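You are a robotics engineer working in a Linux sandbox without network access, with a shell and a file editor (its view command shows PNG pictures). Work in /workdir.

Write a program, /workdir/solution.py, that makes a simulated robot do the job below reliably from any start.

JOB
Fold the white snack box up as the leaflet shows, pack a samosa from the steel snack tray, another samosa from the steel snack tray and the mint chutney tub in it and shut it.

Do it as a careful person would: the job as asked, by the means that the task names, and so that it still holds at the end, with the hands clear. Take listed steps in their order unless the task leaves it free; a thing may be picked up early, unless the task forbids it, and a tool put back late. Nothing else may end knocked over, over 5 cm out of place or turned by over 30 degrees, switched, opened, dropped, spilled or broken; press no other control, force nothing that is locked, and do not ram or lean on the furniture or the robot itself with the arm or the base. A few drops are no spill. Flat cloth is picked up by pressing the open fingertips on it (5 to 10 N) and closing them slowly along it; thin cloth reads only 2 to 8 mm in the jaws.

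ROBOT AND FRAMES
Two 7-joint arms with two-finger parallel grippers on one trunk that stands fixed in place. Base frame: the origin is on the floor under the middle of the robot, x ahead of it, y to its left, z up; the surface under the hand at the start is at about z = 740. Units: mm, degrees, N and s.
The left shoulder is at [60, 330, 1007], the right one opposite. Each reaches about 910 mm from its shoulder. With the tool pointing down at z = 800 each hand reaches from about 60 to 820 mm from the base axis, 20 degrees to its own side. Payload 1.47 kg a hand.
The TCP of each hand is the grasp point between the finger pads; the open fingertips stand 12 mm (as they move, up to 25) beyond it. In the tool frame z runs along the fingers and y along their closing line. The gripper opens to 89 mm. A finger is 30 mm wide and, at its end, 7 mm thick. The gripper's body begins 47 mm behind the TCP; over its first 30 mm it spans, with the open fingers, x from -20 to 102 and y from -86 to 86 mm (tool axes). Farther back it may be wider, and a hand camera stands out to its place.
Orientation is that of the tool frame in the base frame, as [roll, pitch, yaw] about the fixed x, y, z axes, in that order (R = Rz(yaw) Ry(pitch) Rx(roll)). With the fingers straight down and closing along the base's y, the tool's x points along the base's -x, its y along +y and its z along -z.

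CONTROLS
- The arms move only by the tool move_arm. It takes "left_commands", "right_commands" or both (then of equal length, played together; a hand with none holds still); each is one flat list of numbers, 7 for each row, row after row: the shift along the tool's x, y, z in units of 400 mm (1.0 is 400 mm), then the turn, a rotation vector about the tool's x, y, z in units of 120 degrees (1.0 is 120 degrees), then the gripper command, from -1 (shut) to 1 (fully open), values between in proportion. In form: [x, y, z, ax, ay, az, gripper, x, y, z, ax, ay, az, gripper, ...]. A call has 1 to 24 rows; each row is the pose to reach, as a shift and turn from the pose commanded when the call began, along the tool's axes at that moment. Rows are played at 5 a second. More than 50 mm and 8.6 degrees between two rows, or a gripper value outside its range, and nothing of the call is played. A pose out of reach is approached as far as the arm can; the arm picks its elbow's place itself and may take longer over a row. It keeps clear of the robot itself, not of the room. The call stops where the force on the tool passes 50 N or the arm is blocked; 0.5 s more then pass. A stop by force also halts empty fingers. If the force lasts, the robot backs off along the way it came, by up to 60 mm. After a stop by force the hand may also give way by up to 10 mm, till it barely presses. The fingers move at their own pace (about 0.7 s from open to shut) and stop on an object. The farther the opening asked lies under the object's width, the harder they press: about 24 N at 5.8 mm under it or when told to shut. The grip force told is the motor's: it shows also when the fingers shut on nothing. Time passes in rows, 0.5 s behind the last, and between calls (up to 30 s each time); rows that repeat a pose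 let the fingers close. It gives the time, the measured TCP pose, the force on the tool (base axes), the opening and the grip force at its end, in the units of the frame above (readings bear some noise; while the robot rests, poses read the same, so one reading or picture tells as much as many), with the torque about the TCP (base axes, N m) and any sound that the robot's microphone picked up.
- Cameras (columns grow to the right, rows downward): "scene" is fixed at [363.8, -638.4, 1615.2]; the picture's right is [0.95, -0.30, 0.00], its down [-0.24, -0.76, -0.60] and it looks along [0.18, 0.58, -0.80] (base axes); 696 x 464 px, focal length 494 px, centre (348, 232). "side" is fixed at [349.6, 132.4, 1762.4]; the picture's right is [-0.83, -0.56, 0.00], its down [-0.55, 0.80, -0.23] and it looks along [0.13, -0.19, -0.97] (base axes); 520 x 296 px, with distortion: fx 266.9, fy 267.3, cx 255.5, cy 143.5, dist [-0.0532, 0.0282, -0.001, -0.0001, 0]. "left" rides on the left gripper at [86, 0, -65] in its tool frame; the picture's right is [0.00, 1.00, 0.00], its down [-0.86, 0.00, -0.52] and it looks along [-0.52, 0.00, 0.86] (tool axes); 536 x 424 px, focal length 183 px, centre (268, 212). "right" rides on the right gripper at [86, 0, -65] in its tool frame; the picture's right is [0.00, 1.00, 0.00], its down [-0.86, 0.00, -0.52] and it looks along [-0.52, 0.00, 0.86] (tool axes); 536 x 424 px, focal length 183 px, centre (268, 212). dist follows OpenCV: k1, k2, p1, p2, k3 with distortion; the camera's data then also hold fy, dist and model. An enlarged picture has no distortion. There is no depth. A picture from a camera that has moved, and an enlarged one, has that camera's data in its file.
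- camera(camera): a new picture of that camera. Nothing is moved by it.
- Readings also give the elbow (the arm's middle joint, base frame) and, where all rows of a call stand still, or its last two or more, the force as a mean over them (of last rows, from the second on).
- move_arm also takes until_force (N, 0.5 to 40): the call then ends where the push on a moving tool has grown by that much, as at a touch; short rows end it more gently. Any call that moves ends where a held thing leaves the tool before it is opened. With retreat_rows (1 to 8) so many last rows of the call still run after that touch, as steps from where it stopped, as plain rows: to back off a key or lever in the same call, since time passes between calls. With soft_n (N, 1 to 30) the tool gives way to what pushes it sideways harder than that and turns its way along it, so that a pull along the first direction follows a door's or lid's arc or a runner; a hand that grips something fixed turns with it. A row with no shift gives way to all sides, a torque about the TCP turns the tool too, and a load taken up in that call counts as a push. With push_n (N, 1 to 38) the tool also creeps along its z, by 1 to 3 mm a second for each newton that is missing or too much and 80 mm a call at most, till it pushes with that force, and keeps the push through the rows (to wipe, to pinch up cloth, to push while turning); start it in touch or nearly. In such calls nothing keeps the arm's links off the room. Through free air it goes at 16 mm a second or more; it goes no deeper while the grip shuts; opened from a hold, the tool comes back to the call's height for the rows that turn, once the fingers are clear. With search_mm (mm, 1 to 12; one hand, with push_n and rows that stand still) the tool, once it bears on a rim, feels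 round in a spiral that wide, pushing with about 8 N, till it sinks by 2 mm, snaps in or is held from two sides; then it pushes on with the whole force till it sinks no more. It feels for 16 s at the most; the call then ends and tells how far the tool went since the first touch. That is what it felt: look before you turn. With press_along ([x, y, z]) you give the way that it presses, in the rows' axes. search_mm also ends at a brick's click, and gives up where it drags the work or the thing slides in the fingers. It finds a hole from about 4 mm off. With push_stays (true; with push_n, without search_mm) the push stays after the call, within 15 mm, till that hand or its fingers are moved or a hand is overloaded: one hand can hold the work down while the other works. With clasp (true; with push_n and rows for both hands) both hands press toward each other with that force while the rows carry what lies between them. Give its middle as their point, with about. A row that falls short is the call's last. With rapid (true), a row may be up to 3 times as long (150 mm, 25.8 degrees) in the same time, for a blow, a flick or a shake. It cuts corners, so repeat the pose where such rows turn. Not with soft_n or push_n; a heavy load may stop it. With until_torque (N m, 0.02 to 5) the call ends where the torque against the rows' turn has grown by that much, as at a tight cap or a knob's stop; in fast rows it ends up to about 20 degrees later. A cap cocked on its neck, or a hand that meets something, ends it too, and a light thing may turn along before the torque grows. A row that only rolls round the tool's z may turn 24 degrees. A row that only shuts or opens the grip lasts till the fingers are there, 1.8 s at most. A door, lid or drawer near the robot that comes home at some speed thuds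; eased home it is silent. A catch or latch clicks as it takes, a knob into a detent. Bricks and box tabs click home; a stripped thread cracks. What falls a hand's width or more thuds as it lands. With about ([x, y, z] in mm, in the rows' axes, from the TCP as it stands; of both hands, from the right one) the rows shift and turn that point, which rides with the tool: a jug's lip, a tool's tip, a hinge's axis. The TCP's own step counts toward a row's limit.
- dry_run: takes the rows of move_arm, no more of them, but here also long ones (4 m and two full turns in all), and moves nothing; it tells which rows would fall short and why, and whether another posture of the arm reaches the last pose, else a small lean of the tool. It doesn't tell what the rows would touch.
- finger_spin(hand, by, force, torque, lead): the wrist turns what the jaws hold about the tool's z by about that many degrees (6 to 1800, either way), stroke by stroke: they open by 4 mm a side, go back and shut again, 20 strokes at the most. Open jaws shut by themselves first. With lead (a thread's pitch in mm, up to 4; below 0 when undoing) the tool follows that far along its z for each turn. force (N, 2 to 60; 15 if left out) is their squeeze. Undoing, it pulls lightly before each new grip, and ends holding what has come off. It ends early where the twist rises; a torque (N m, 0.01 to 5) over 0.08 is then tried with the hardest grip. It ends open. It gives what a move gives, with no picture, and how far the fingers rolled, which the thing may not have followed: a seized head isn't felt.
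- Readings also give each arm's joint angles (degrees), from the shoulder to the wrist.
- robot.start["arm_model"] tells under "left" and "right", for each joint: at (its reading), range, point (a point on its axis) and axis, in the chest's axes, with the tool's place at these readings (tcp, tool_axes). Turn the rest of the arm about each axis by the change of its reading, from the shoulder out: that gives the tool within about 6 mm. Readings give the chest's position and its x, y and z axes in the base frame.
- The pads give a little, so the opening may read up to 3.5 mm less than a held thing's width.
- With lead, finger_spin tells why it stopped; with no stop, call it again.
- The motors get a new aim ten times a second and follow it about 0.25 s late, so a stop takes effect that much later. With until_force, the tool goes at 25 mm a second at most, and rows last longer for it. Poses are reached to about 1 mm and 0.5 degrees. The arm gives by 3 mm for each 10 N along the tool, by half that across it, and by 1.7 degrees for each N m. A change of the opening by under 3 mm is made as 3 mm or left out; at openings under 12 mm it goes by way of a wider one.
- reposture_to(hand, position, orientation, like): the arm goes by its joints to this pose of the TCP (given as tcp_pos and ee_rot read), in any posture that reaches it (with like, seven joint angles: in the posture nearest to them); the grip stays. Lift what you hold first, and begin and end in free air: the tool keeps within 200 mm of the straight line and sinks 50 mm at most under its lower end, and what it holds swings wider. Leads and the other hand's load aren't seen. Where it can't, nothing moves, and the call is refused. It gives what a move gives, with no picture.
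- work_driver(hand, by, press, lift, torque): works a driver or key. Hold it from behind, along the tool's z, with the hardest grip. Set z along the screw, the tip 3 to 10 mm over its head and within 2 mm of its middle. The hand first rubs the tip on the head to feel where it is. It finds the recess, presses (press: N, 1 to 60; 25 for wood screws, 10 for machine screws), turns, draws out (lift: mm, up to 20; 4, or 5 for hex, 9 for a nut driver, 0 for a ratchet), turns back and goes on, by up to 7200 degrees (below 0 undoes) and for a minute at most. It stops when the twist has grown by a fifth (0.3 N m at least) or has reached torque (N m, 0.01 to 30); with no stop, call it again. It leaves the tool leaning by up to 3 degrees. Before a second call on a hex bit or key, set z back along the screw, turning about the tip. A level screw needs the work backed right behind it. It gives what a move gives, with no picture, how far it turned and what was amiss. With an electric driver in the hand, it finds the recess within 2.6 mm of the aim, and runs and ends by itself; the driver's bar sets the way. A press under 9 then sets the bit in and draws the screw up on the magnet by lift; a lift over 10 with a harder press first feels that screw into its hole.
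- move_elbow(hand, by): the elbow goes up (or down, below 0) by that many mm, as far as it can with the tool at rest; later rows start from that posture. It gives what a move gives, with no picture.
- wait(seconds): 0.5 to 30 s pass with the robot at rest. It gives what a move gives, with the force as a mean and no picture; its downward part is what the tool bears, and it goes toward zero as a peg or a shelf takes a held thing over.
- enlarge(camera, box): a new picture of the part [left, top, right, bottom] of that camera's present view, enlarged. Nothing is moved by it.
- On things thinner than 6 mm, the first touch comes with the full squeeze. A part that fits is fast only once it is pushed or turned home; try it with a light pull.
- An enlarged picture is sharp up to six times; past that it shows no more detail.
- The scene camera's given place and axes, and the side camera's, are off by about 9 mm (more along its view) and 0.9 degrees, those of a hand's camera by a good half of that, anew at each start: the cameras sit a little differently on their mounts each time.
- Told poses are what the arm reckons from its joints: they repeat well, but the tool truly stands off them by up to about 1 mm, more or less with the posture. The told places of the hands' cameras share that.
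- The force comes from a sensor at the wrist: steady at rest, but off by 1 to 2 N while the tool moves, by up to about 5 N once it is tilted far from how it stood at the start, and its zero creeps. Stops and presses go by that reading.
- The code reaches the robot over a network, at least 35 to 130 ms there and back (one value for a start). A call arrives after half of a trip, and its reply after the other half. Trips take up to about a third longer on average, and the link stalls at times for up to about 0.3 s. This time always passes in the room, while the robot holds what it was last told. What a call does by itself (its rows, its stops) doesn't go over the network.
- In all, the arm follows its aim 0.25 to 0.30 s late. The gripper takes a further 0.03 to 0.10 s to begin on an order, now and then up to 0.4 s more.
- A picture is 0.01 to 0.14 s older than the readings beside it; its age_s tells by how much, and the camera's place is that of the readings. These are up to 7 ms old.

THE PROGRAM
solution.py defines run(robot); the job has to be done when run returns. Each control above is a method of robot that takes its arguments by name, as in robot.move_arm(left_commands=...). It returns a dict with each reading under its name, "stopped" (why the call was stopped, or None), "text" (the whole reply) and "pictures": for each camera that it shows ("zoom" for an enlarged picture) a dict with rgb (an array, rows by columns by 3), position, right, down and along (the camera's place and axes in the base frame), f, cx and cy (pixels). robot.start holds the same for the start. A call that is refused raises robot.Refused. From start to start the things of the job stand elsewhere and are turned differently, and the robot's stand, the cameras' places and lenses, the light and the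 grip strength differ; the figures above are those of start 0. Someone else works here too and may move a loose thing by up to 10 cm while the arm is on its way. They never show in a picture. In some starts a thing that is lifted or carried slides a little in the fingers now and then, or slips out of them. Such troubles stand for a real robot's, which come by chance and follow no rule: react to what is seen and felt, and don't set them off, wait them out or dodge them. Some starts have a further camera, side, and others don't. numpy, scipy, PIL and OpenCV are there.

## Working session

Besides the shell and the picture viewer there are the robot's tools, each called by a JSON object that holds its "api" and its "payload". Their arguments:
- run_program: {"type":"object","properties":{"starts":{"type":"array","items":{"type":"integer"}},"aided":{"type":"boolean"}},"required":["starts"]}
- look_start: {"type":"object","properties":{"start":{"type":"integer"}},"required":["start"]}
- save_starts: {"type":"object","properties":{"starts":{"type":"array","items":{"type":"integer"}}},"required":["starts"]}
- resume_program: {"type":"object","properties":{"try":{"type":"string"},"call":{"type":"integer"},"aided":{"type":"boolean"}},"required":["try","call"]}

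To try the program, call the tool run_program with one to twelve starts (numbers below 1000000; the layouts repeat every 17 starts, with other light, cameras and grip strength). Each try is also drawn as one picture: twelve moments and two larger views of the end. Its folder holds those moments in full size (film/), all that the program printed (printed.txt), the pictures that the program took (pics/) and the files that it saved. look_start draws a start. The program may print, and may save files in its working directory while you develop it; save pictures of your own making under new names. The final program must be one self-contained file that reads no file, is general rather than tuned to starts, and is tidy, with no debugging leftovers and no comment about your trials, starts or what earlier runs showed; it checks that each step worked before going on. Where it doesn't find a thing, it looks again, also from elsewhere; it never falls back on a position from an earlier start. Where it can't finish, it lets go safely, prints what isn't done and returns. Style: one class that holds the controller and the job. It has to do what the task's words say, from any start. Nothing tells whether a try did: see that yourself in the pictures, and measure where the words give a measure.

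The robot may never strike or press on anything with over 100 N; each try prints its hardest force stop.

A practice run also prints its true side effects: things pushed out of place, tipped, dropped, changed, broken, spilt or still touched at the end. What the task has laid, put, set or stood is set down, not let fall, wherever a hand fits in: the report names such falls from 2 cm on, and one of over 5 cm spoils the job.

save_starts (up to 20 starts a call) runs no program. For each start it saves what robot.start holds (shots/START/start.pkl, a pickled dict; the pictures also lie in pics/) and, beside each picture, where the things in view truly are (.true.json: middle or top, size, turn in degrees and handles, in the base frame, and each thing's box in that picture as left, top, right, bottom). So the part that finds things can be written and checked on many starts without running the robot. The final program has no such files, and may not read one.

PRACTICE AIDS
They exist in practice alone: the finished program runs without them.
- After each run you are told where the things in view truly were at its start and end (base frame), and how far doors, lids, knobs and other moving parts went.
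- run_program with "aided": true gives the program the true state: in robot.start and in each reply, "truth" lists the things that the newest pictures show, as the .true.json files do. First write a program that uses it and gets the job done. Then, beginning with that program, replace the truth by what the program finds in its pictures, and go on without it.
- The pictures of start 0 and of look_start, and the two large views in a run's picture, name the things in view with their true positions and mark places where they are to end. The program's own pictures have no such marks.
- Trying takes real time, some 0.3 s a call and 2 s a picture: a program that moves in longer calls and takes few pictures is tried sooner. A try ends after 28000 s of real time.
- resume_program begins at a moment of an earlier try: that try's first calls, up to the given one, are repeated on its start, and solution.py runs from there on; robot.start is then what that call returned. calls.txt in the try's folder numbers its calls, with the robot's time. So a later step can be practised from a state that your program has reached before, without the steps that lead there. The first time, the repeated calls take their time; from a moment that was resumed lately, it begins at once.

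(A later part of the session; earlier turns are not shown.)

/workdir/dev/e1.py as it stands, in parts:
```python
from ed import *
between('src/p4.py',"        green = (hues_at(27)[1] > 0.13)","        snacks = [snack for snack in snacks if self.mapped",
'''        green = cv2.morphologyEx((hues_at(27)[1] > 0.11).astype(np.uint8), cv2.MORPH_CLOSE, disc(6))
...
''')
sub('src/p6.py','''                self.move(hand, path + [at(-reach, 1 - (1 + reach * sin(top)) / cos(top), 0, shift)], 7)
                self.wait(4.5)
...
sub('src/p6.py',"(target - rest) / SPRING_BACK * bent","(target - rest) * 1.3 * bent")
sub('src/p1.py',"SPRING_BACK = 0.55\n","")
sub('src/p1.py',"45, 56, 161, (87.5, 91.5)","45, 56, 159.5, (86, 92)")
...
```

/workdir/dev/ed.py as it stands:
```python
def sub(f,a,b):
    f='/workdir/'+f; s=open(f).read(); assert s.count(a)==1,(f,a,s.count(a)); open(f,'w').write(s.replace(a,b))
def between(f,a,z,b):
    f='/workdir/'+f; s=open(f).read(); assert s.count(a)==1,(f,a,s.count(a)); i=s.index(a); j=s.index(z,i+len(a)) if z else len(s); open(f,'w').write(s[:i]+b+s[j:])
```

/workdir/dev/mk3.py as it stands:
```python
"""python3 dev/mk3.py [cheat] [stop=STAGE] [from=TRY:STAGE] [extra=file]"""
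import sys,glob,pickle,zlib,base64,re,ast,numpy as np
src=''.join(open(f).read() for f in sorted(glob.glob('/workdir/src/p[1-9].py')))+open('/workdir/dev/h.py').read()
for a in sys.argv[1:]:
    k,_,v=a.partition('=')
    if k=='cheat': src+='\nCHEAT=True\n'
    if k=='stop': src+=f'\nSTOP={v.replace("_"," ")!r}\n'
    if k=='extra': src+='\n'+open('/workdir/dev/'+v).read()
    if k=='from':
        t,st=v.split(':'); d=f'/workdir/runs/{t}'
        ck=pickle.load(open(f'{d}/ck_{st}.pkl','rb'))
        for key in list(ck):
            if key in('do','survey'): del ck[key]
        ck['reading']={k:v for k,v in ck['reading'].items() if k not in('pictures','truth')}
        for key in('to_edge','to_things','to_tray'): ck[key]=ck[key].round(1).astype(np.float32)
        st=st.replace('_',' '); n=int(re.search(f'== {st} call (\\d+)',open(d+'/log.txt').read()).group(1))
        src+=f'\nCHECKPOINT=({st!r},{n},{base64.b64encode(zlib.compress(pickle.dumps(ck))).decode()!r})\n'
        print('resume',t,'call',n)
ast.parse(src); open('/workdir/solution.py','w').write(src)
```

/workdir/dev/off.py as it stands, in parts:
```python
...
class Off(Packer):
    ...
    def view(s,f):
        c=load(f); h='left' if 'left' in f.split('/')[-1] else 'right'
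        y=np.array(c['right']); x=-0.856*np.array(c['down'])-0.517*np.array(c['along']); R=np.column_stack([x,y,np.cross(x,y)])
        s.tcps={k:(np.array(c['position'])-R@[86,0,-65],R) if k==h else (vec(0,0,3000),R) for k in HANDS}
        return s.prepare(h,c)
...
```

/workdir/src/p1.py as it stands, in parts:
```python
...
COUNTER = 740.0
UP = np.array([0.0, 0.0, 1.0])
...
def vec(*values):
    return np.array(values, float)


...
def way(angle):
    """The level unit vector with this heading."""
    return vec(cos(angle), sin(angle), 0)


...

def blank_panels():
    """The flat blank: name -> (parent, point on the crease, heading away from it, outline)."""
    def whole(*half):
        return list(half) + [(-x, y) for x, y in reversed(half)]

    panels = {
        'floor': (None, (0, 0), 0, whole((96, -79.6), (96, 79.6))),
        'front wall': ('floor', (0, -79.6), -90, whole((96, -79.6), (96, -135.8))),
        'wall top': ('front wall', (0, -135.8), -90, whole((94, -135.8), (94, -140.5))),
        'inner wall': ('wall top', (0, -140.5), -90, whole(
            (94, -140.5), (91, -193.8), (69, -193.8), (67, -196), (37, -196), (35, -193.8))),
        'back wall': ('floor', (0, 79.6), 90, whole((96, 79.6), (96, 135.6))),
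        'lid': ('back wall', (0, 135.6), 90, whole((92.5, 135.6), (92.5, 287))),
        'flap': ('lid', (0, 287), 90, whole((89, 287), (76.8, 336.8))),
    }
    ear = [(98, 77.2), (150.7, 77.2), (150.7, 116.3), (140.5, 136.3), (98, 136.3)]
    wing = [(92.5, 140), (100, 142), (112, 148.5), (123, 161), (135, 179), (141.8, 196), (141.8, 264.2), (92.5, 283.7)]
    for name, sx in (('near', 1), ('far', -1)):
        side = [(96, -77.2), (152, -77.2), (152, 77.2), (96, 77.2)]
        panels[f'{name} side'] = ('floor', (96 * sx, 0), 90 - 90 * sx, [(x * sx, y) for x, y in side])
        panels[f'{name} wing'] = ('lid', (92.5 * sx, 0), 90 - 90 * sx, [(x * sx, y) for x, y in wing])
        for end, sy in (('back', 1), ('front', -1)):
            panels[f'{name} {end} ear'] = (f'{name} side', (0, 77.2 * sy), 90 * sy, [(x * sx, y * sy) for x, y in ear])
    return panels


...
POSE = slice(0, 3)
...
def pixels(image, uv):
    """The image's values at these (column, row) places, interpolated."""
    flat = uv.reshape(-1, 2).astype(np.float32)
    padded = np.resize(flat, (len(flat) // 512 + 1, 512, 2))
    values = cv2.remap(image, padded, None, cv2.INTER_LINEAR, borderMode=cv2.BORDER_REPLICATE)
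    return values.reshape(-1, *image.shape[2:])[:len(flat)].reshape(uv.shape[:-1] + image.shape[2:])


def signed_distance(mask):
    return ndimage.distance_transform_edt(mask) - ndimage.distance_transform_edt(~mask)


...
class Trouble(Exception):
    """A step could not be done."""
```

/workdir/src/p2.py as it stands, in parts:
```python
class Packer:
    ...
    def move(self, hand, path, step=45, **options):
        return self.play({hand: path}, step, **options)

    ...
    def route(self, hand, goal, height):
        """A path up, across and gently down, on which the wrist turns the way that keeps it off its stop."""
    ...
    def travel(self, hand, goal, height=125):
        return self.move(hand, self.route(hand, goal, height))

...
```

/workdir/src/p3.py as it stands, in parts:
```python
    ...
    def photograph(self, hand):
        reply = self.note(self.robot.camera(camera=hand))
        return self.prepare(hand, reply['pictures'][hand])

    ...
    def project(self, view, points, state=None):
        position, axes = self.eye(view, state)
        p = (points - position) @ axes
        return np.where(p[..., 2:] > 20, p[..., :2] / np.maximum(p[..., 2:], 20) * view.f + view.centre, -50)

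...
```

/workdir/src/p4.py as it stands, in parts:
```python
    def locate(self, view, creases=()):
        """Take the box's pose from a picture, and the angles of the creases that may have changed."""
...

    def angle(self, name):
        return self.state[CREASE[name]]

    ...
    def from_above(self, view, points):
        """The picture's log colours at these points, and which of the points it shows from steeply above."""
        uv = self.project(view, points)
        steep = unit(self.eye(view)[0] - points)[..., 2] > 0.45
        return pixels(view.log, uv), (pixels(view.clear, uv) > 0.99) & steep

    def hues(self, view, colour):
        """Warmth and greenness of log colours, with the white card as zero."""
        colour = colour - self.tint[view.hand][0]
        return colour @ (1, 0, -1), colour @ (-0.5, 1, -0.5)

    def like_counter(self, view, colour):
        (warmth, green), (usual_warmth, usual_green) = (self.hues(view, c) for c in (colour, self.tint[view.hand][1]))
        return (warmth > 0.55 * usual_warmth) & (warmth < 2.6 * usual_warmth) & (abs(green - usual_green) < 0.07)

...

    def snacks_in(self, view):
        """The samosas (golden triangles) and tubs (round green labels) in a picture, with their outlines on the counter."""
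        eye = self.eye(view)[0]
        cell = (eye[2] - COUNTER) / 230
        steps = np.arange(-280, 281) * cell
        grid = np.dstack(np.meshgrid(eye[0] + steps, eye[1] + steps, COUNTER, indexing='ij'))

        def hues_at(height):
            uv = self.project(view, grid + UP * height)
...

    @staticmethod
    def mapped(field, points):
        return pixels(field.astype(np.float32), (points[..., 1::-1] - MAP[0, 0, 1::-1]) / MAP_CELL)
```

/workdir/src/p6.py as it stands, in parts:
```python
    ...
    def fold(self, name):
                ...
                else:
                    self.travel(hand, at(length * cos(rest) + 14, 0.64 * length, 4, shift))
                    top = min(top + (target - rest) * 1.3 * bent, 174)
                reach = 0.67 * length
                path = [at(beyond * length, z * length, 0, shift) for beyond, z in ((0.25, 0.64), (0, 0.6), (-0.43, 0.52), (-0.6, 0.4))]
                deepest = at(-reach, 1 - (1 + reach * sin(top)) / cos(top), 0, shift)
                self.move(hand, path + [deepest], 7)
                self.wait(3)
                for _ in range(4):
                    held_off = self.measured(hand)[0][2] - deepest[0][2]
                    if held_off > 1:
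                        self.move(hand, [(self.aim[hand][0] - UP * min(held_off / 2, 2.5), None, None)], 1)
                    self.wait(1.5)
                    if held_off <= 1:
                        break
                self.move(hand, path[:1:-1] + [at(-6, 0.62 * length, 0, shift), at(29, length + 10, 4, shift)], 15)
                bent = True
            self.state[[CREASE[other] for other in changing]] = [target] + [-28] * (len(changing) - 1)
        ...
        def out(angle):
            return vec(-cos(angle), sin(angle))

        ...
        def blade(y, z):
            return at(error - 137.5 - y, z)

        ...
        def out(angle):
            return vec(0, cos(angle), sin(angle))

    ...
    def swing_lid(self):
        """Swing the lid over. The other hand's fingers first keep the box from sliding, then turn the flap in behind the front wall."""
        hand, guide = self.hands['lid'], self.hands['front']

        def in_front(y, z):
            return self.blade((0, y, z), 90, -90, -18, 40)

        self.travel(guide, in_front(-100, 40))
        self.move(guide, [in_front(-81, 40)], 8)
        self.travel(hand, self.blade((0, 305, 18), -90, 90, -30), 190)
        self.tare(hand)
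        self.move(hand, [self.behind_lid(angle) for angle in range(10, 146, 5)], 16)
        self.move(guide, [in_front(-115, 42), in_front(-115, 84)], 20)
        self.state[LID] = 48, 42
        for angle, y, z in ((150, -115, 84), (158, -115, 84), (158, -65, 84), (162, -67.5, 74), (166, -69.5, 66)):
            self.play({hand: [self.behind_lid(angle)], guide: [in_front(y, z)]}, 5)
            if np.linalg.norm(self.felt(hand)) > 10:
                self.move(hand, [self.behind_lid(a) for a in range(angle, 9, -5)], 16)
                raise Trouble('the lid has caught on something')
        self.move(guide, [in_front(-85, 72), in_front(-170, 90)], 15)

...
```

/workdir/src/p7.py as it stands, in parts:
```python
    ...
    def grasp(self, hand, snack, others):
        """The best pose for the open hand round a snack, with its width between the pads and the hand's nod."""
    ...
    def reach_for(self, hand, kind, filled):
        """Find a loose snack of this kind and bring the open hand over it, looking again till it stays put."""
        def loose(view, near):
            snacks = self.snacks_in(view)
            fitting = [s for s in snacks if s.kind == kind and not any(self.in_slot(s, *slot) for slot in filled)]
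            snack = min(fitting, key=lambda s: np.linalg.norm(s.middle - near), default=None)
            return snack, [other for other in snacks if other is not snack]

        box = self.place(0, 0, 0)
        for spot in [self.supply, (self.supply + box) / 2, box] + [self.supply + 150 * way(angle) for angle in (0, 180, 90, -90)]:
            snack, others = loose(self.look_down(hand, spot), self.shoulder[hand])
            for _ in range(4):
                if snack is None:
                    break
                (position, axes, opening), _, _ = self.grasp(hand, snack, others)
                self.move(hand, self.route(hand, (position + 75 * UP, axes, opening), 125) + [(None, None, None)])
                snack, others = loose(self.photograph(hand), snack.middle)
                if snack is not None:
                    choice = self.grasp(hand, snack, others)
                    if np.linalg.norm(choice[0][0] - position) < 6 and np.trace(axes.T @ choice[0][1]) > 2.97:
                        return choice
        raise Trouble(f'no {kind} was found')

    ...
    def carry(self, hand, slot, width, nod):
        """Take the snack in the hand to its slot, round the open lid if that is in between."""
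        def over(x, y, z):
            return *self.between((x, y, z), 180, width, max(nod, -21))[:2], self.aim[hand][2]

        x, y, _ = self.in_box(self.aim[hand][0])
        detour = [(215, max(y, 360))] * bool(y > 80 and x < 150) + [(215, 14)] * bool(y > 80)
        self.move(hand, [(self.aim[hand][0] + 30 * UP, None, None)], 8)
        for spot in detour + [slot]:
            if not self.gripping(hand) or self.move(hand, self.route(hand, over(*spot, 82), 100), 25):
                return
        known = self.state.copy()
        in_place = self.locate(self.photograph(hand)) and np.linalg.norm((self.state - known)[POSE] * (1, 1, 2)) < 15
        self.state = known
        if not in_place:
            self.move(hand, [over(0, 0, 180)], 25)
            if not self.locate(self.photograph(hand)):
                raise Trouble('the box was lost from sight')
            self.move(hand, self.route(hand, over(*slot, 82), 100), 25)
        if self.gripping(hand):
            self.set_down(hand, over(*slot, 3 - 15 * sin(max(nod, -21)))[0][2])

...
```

View /workdir/v/a.png

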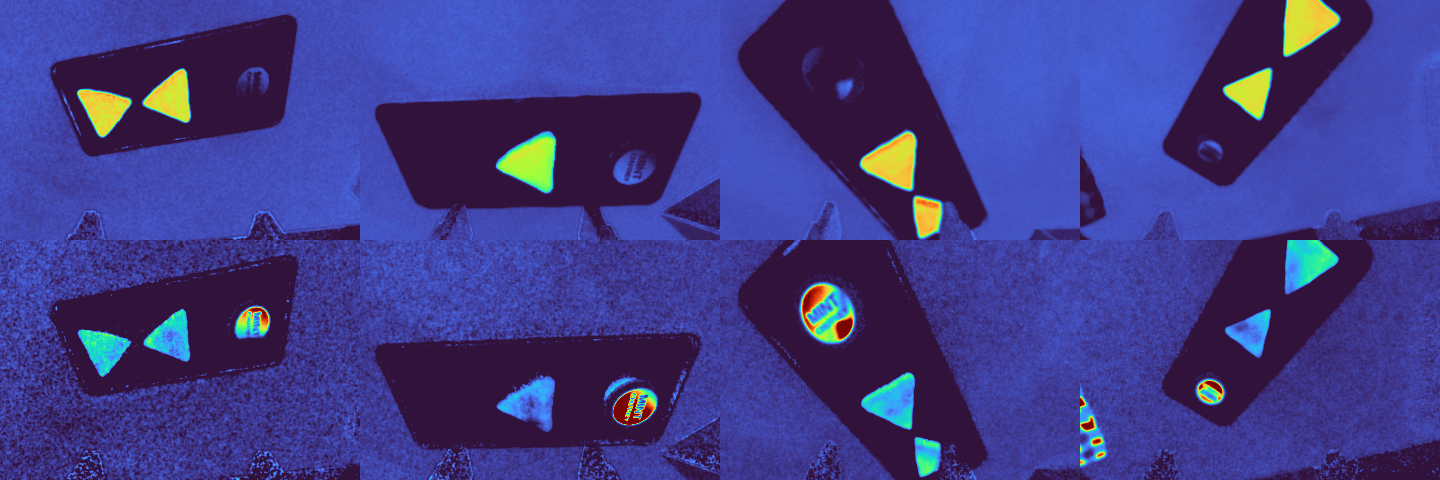

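```bash
cd /workdir/dev; cat > e2.py <<'E'
from ed import *
between('src/p4.py',"    def snacks_in(self, view):","    @staticmethod\n    def mapped",'''    @staticmethod
    def samosas(grid, cell, golden):
        """The triangles in a mask of the golden cells of a grid; two that touch are parted at their neck."""
        labels, count = ndimage.label(ndimage.distance_transform_edt(golden) * cell > 10)
        away, nearest = ndimage.distance_transform_edt(labels == 0, return_indices=True)
        labels = labels[tuple(nearest)] * (golden & (away * cell < 20))
        found = []
        for points in (grid[labels == i + 1] for i in range(count)):
            middle = points.mean(axis=0)
            reaches = ((points - middle) @ ROUND.T).max(axis=0)
            apex = np.degrees(np.angle(reaches @ (ROUND @ (1, 1j, 0)) ** 3)) / 3
            if 1200 < len(points) * cell ** 2 < 3200 and reaches.max() < 48:
                found.append(SimpleNamespace(kind='samosa', middle=middle, points=points, closings=apex + vec(0, 120, 240)))
        return found

    @staticmethod
    def tubs(grid, cell, green):
        """The round labels in a grid's greenness, which glare may wash out."""
        found = []
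        for level in (0.14, 0.1, 0.07, 0.05):
            mask = (green > level).astype(np.uint8)
            for operation, width in ((cv2.MORPH_CLOSE, 4), (cv2.MORPH_OPEN, 3)):
                mask = cv2.morphologyEx(mask, operation, cv2.getStructuringElement(cv2.MORPH_ELLIPSE, (2 * int(width / cell / 2) + 1,) * 2))
            for hull in map(cv2.convexHull, cv2.findContours(mask, cv2.RETR_EXTERNAL, cv2.CHAIN_APPROX_SIMPLE)[0]):
                moments = cv2.moments(hull)
                if 17 < np.sqrt(moments['m00'] / np.pi) * cell < 23:
                    centre = vec(moments['m10'], moments['m01']) / moments['m00']
                    middle = grid[0, 0] + vec(*centre[::-1], 0) * cell
                    is_round = moments['m00'] > 0.8 * np.pi * np.sum((hull - centre) ** 2, axis=2).max()
                    if is_round and all(np.linalg.norm(tub.middle - middle) > 25 for tub in found):
                        found.append(SimpleNamespace(kind='chutney tub', middle=middle, points=middle + 25.5 * ROUND, closings=range(0, 360, 15)))
        return found

    def snacks_in(self, view):
        """The samosas and tubs in a picture, with their outlines on the counter and the distance to the tray's rim."""
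        eye = self.eye(view)[0]
        cell = (eye[2] - COUNTER) / 230
        steps = np.arange(-280, 281) * cell
        grid = np.dstack(np.meshgrid(eye[0] + steps, eye[1] + steps, COUNTER, indexing='ij'))

        def hues_at(height):
            uv = self.project(view, grid + UP * height)
            framed = np.all((uv > 0) & (uv < view.log.shape[1::-1]), axis=2)
            return [hue * framed for hue in self.hues(view, pixels(view.log, uv))]

        warmth, green = hues_at(27)
        snacks = self.samosas(grid, cell, np.minimum(hues_at(7)[0], hues_at(21)[0]) > 0.45)
        snacks += self.tubs(grid, cell, green * (warmth < 0.35))
        snacks = [snack for snack in snacks if self.mapped(self.to_edge, snack.middle) > 0]
        colour, shown = self.from_above(view, grid + UP * 12)
        to_rim = abs(signed_distance(ndimage.binary_opening(self.like_counter(view, colour) & shown, iterations=3)) * cell + 5) - 5
        for snack in snacks:
            snack.to_rim = lambda points: pixels(to_rim.astype(np.float32), (points[:, 1::-1] - grid[0, 0, 1::-1]) / cell)
        return snacks

''')
sub('src/p1.py',"def blank_panels():","ROUND = np.array([way(angle) for angle in range(0, 360, 6)])\n\n\ndef blank_panels():")
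E
python3 e2.py; python3 t7.py '073_*' '070_*' 2>&1 | cut -c1-150 | grep -v "look_down.*samosa miss"
```

```text
070_start12 254 _for>look_down>photograph ['chutney tub miss 99 at [348. 124.]']
070_start12 270 _for>look_down>photograph ['chutney tub miss 99 at [348. 122.]']
070_start12 284 pack>look_down>photograph ['chutney tub miss 99 at [ 99. 223.]']
070_start13 343 pack>look_down>photograph ['chutney tub miss 99 at [108. 233.]']
070_start15 262 pack>look_down>photograph ['chutney tub miss 99 at [ 49. 225.]']
070_start15 280 pack>look_down>photograph ['chutney tub miss 99 at [ 50. 225.]']
070_start15 296 pack>look_down>photograph ['chutney tub miss 99 at [ 48. 226.]']
070_start16 279 pack>look_down>photograph ['chutney tub miss 99 at [118. 247.]']
070_start16 295 pack>look_down>photograph ['chutney tub miss 99 at [119. 250.]']
073_start34 308 pack>look_down>photograph ['chutney tub miss 99 at [119. 276.]']
073_start34 323 pack>look_down>photograph ['chutney tub miss 99 at [118. 276.]']
073_start34 331 _for>look_down>photograph ['chutney tub miss 99 at [119. 275.]']
073_start45 468 pack>reach_for>photograph ['samosa miss 99 at [455. 248.]']
073_start47 310 pack>look_down>photograph ['chutney tub miss 99 at [113. 242.]']
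samosa 249 39 7.636256793877413 13.070355025144247
chutney tub 151 21 0.9225316221414901 3.940629813068652
```

```bash
cd /workdir/dev; cat > e3.py <<'E'
from ed import *
between('src/p7.py',"            for _ in range(4):\n                if snack is None:","        raise Trouble(f'no {kind}",'''            for lift in (75, 75, 140, 75, 140) if snack else ():
                (position, axes, opening), _, _ = self.grasp(hand, snack, others)
                self.move(hand, self.route(hand, (position + lift * UP, axes, opening), 125) + [(None, None, None)])
                seen = loose(self.photograph(hand), snack.middle)
                if seen[0]:
                    snack, others = seen
                    choice = self.grasp(hand, snack, others)
                    if np.linalg.norm(choice[0][0] - position) < 6 and np.trace(axes.T @ choice[0][1]) > 2.97:
                        return choice
''')
sub('src/p6.py','''        self.travel(guide, in_front(-100, 40))
        self.move(guide, [in_front(-81, 40)], 8)
        self.travel(hand, self.blade((0, 305, 18), -90, 90, -30), 190)
''','''        self.travel(guide, in_front(-100, 75))
        if not self.still_there(guide) or self.move(guide, [in_front(-100, 40)], 5, until_force=4):
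            raise Trouble('the box has moved')
        self.move(guide, [in_front(-81, 40)], 8)
        self.travel(hand, self.blade((0, 305, 18), -90, 90, -30), 190)
''')
sub('src/p7.py','''        known = self.state.copy()
        in_place = self.locate(self.photograph(hand)) and np.linalg.norm((self.state - known)[POSE] * (1, 1, 2)) < 15
        self.state = known
        if not in_place:
''','''        if not self.still_there(hand):
''')
sub('src/p4.py','''    def angle(self, name):''','''    def still_there(self, hand):
        """Whether a picture from where the hand is shows the box about where it was last seen."""
        known = self.state.copy()
        in_place = self.locate(self.photograph(hand)) and np.linalg.norm((self.state - known)[POSE] * (1, 1, 2)) < 15
        self.state = known
        return in_place

    def angle(self, name):''')
E
python3 e3.py; cd ..; python3 dev/mk3.py
```

```text
(no output)
```

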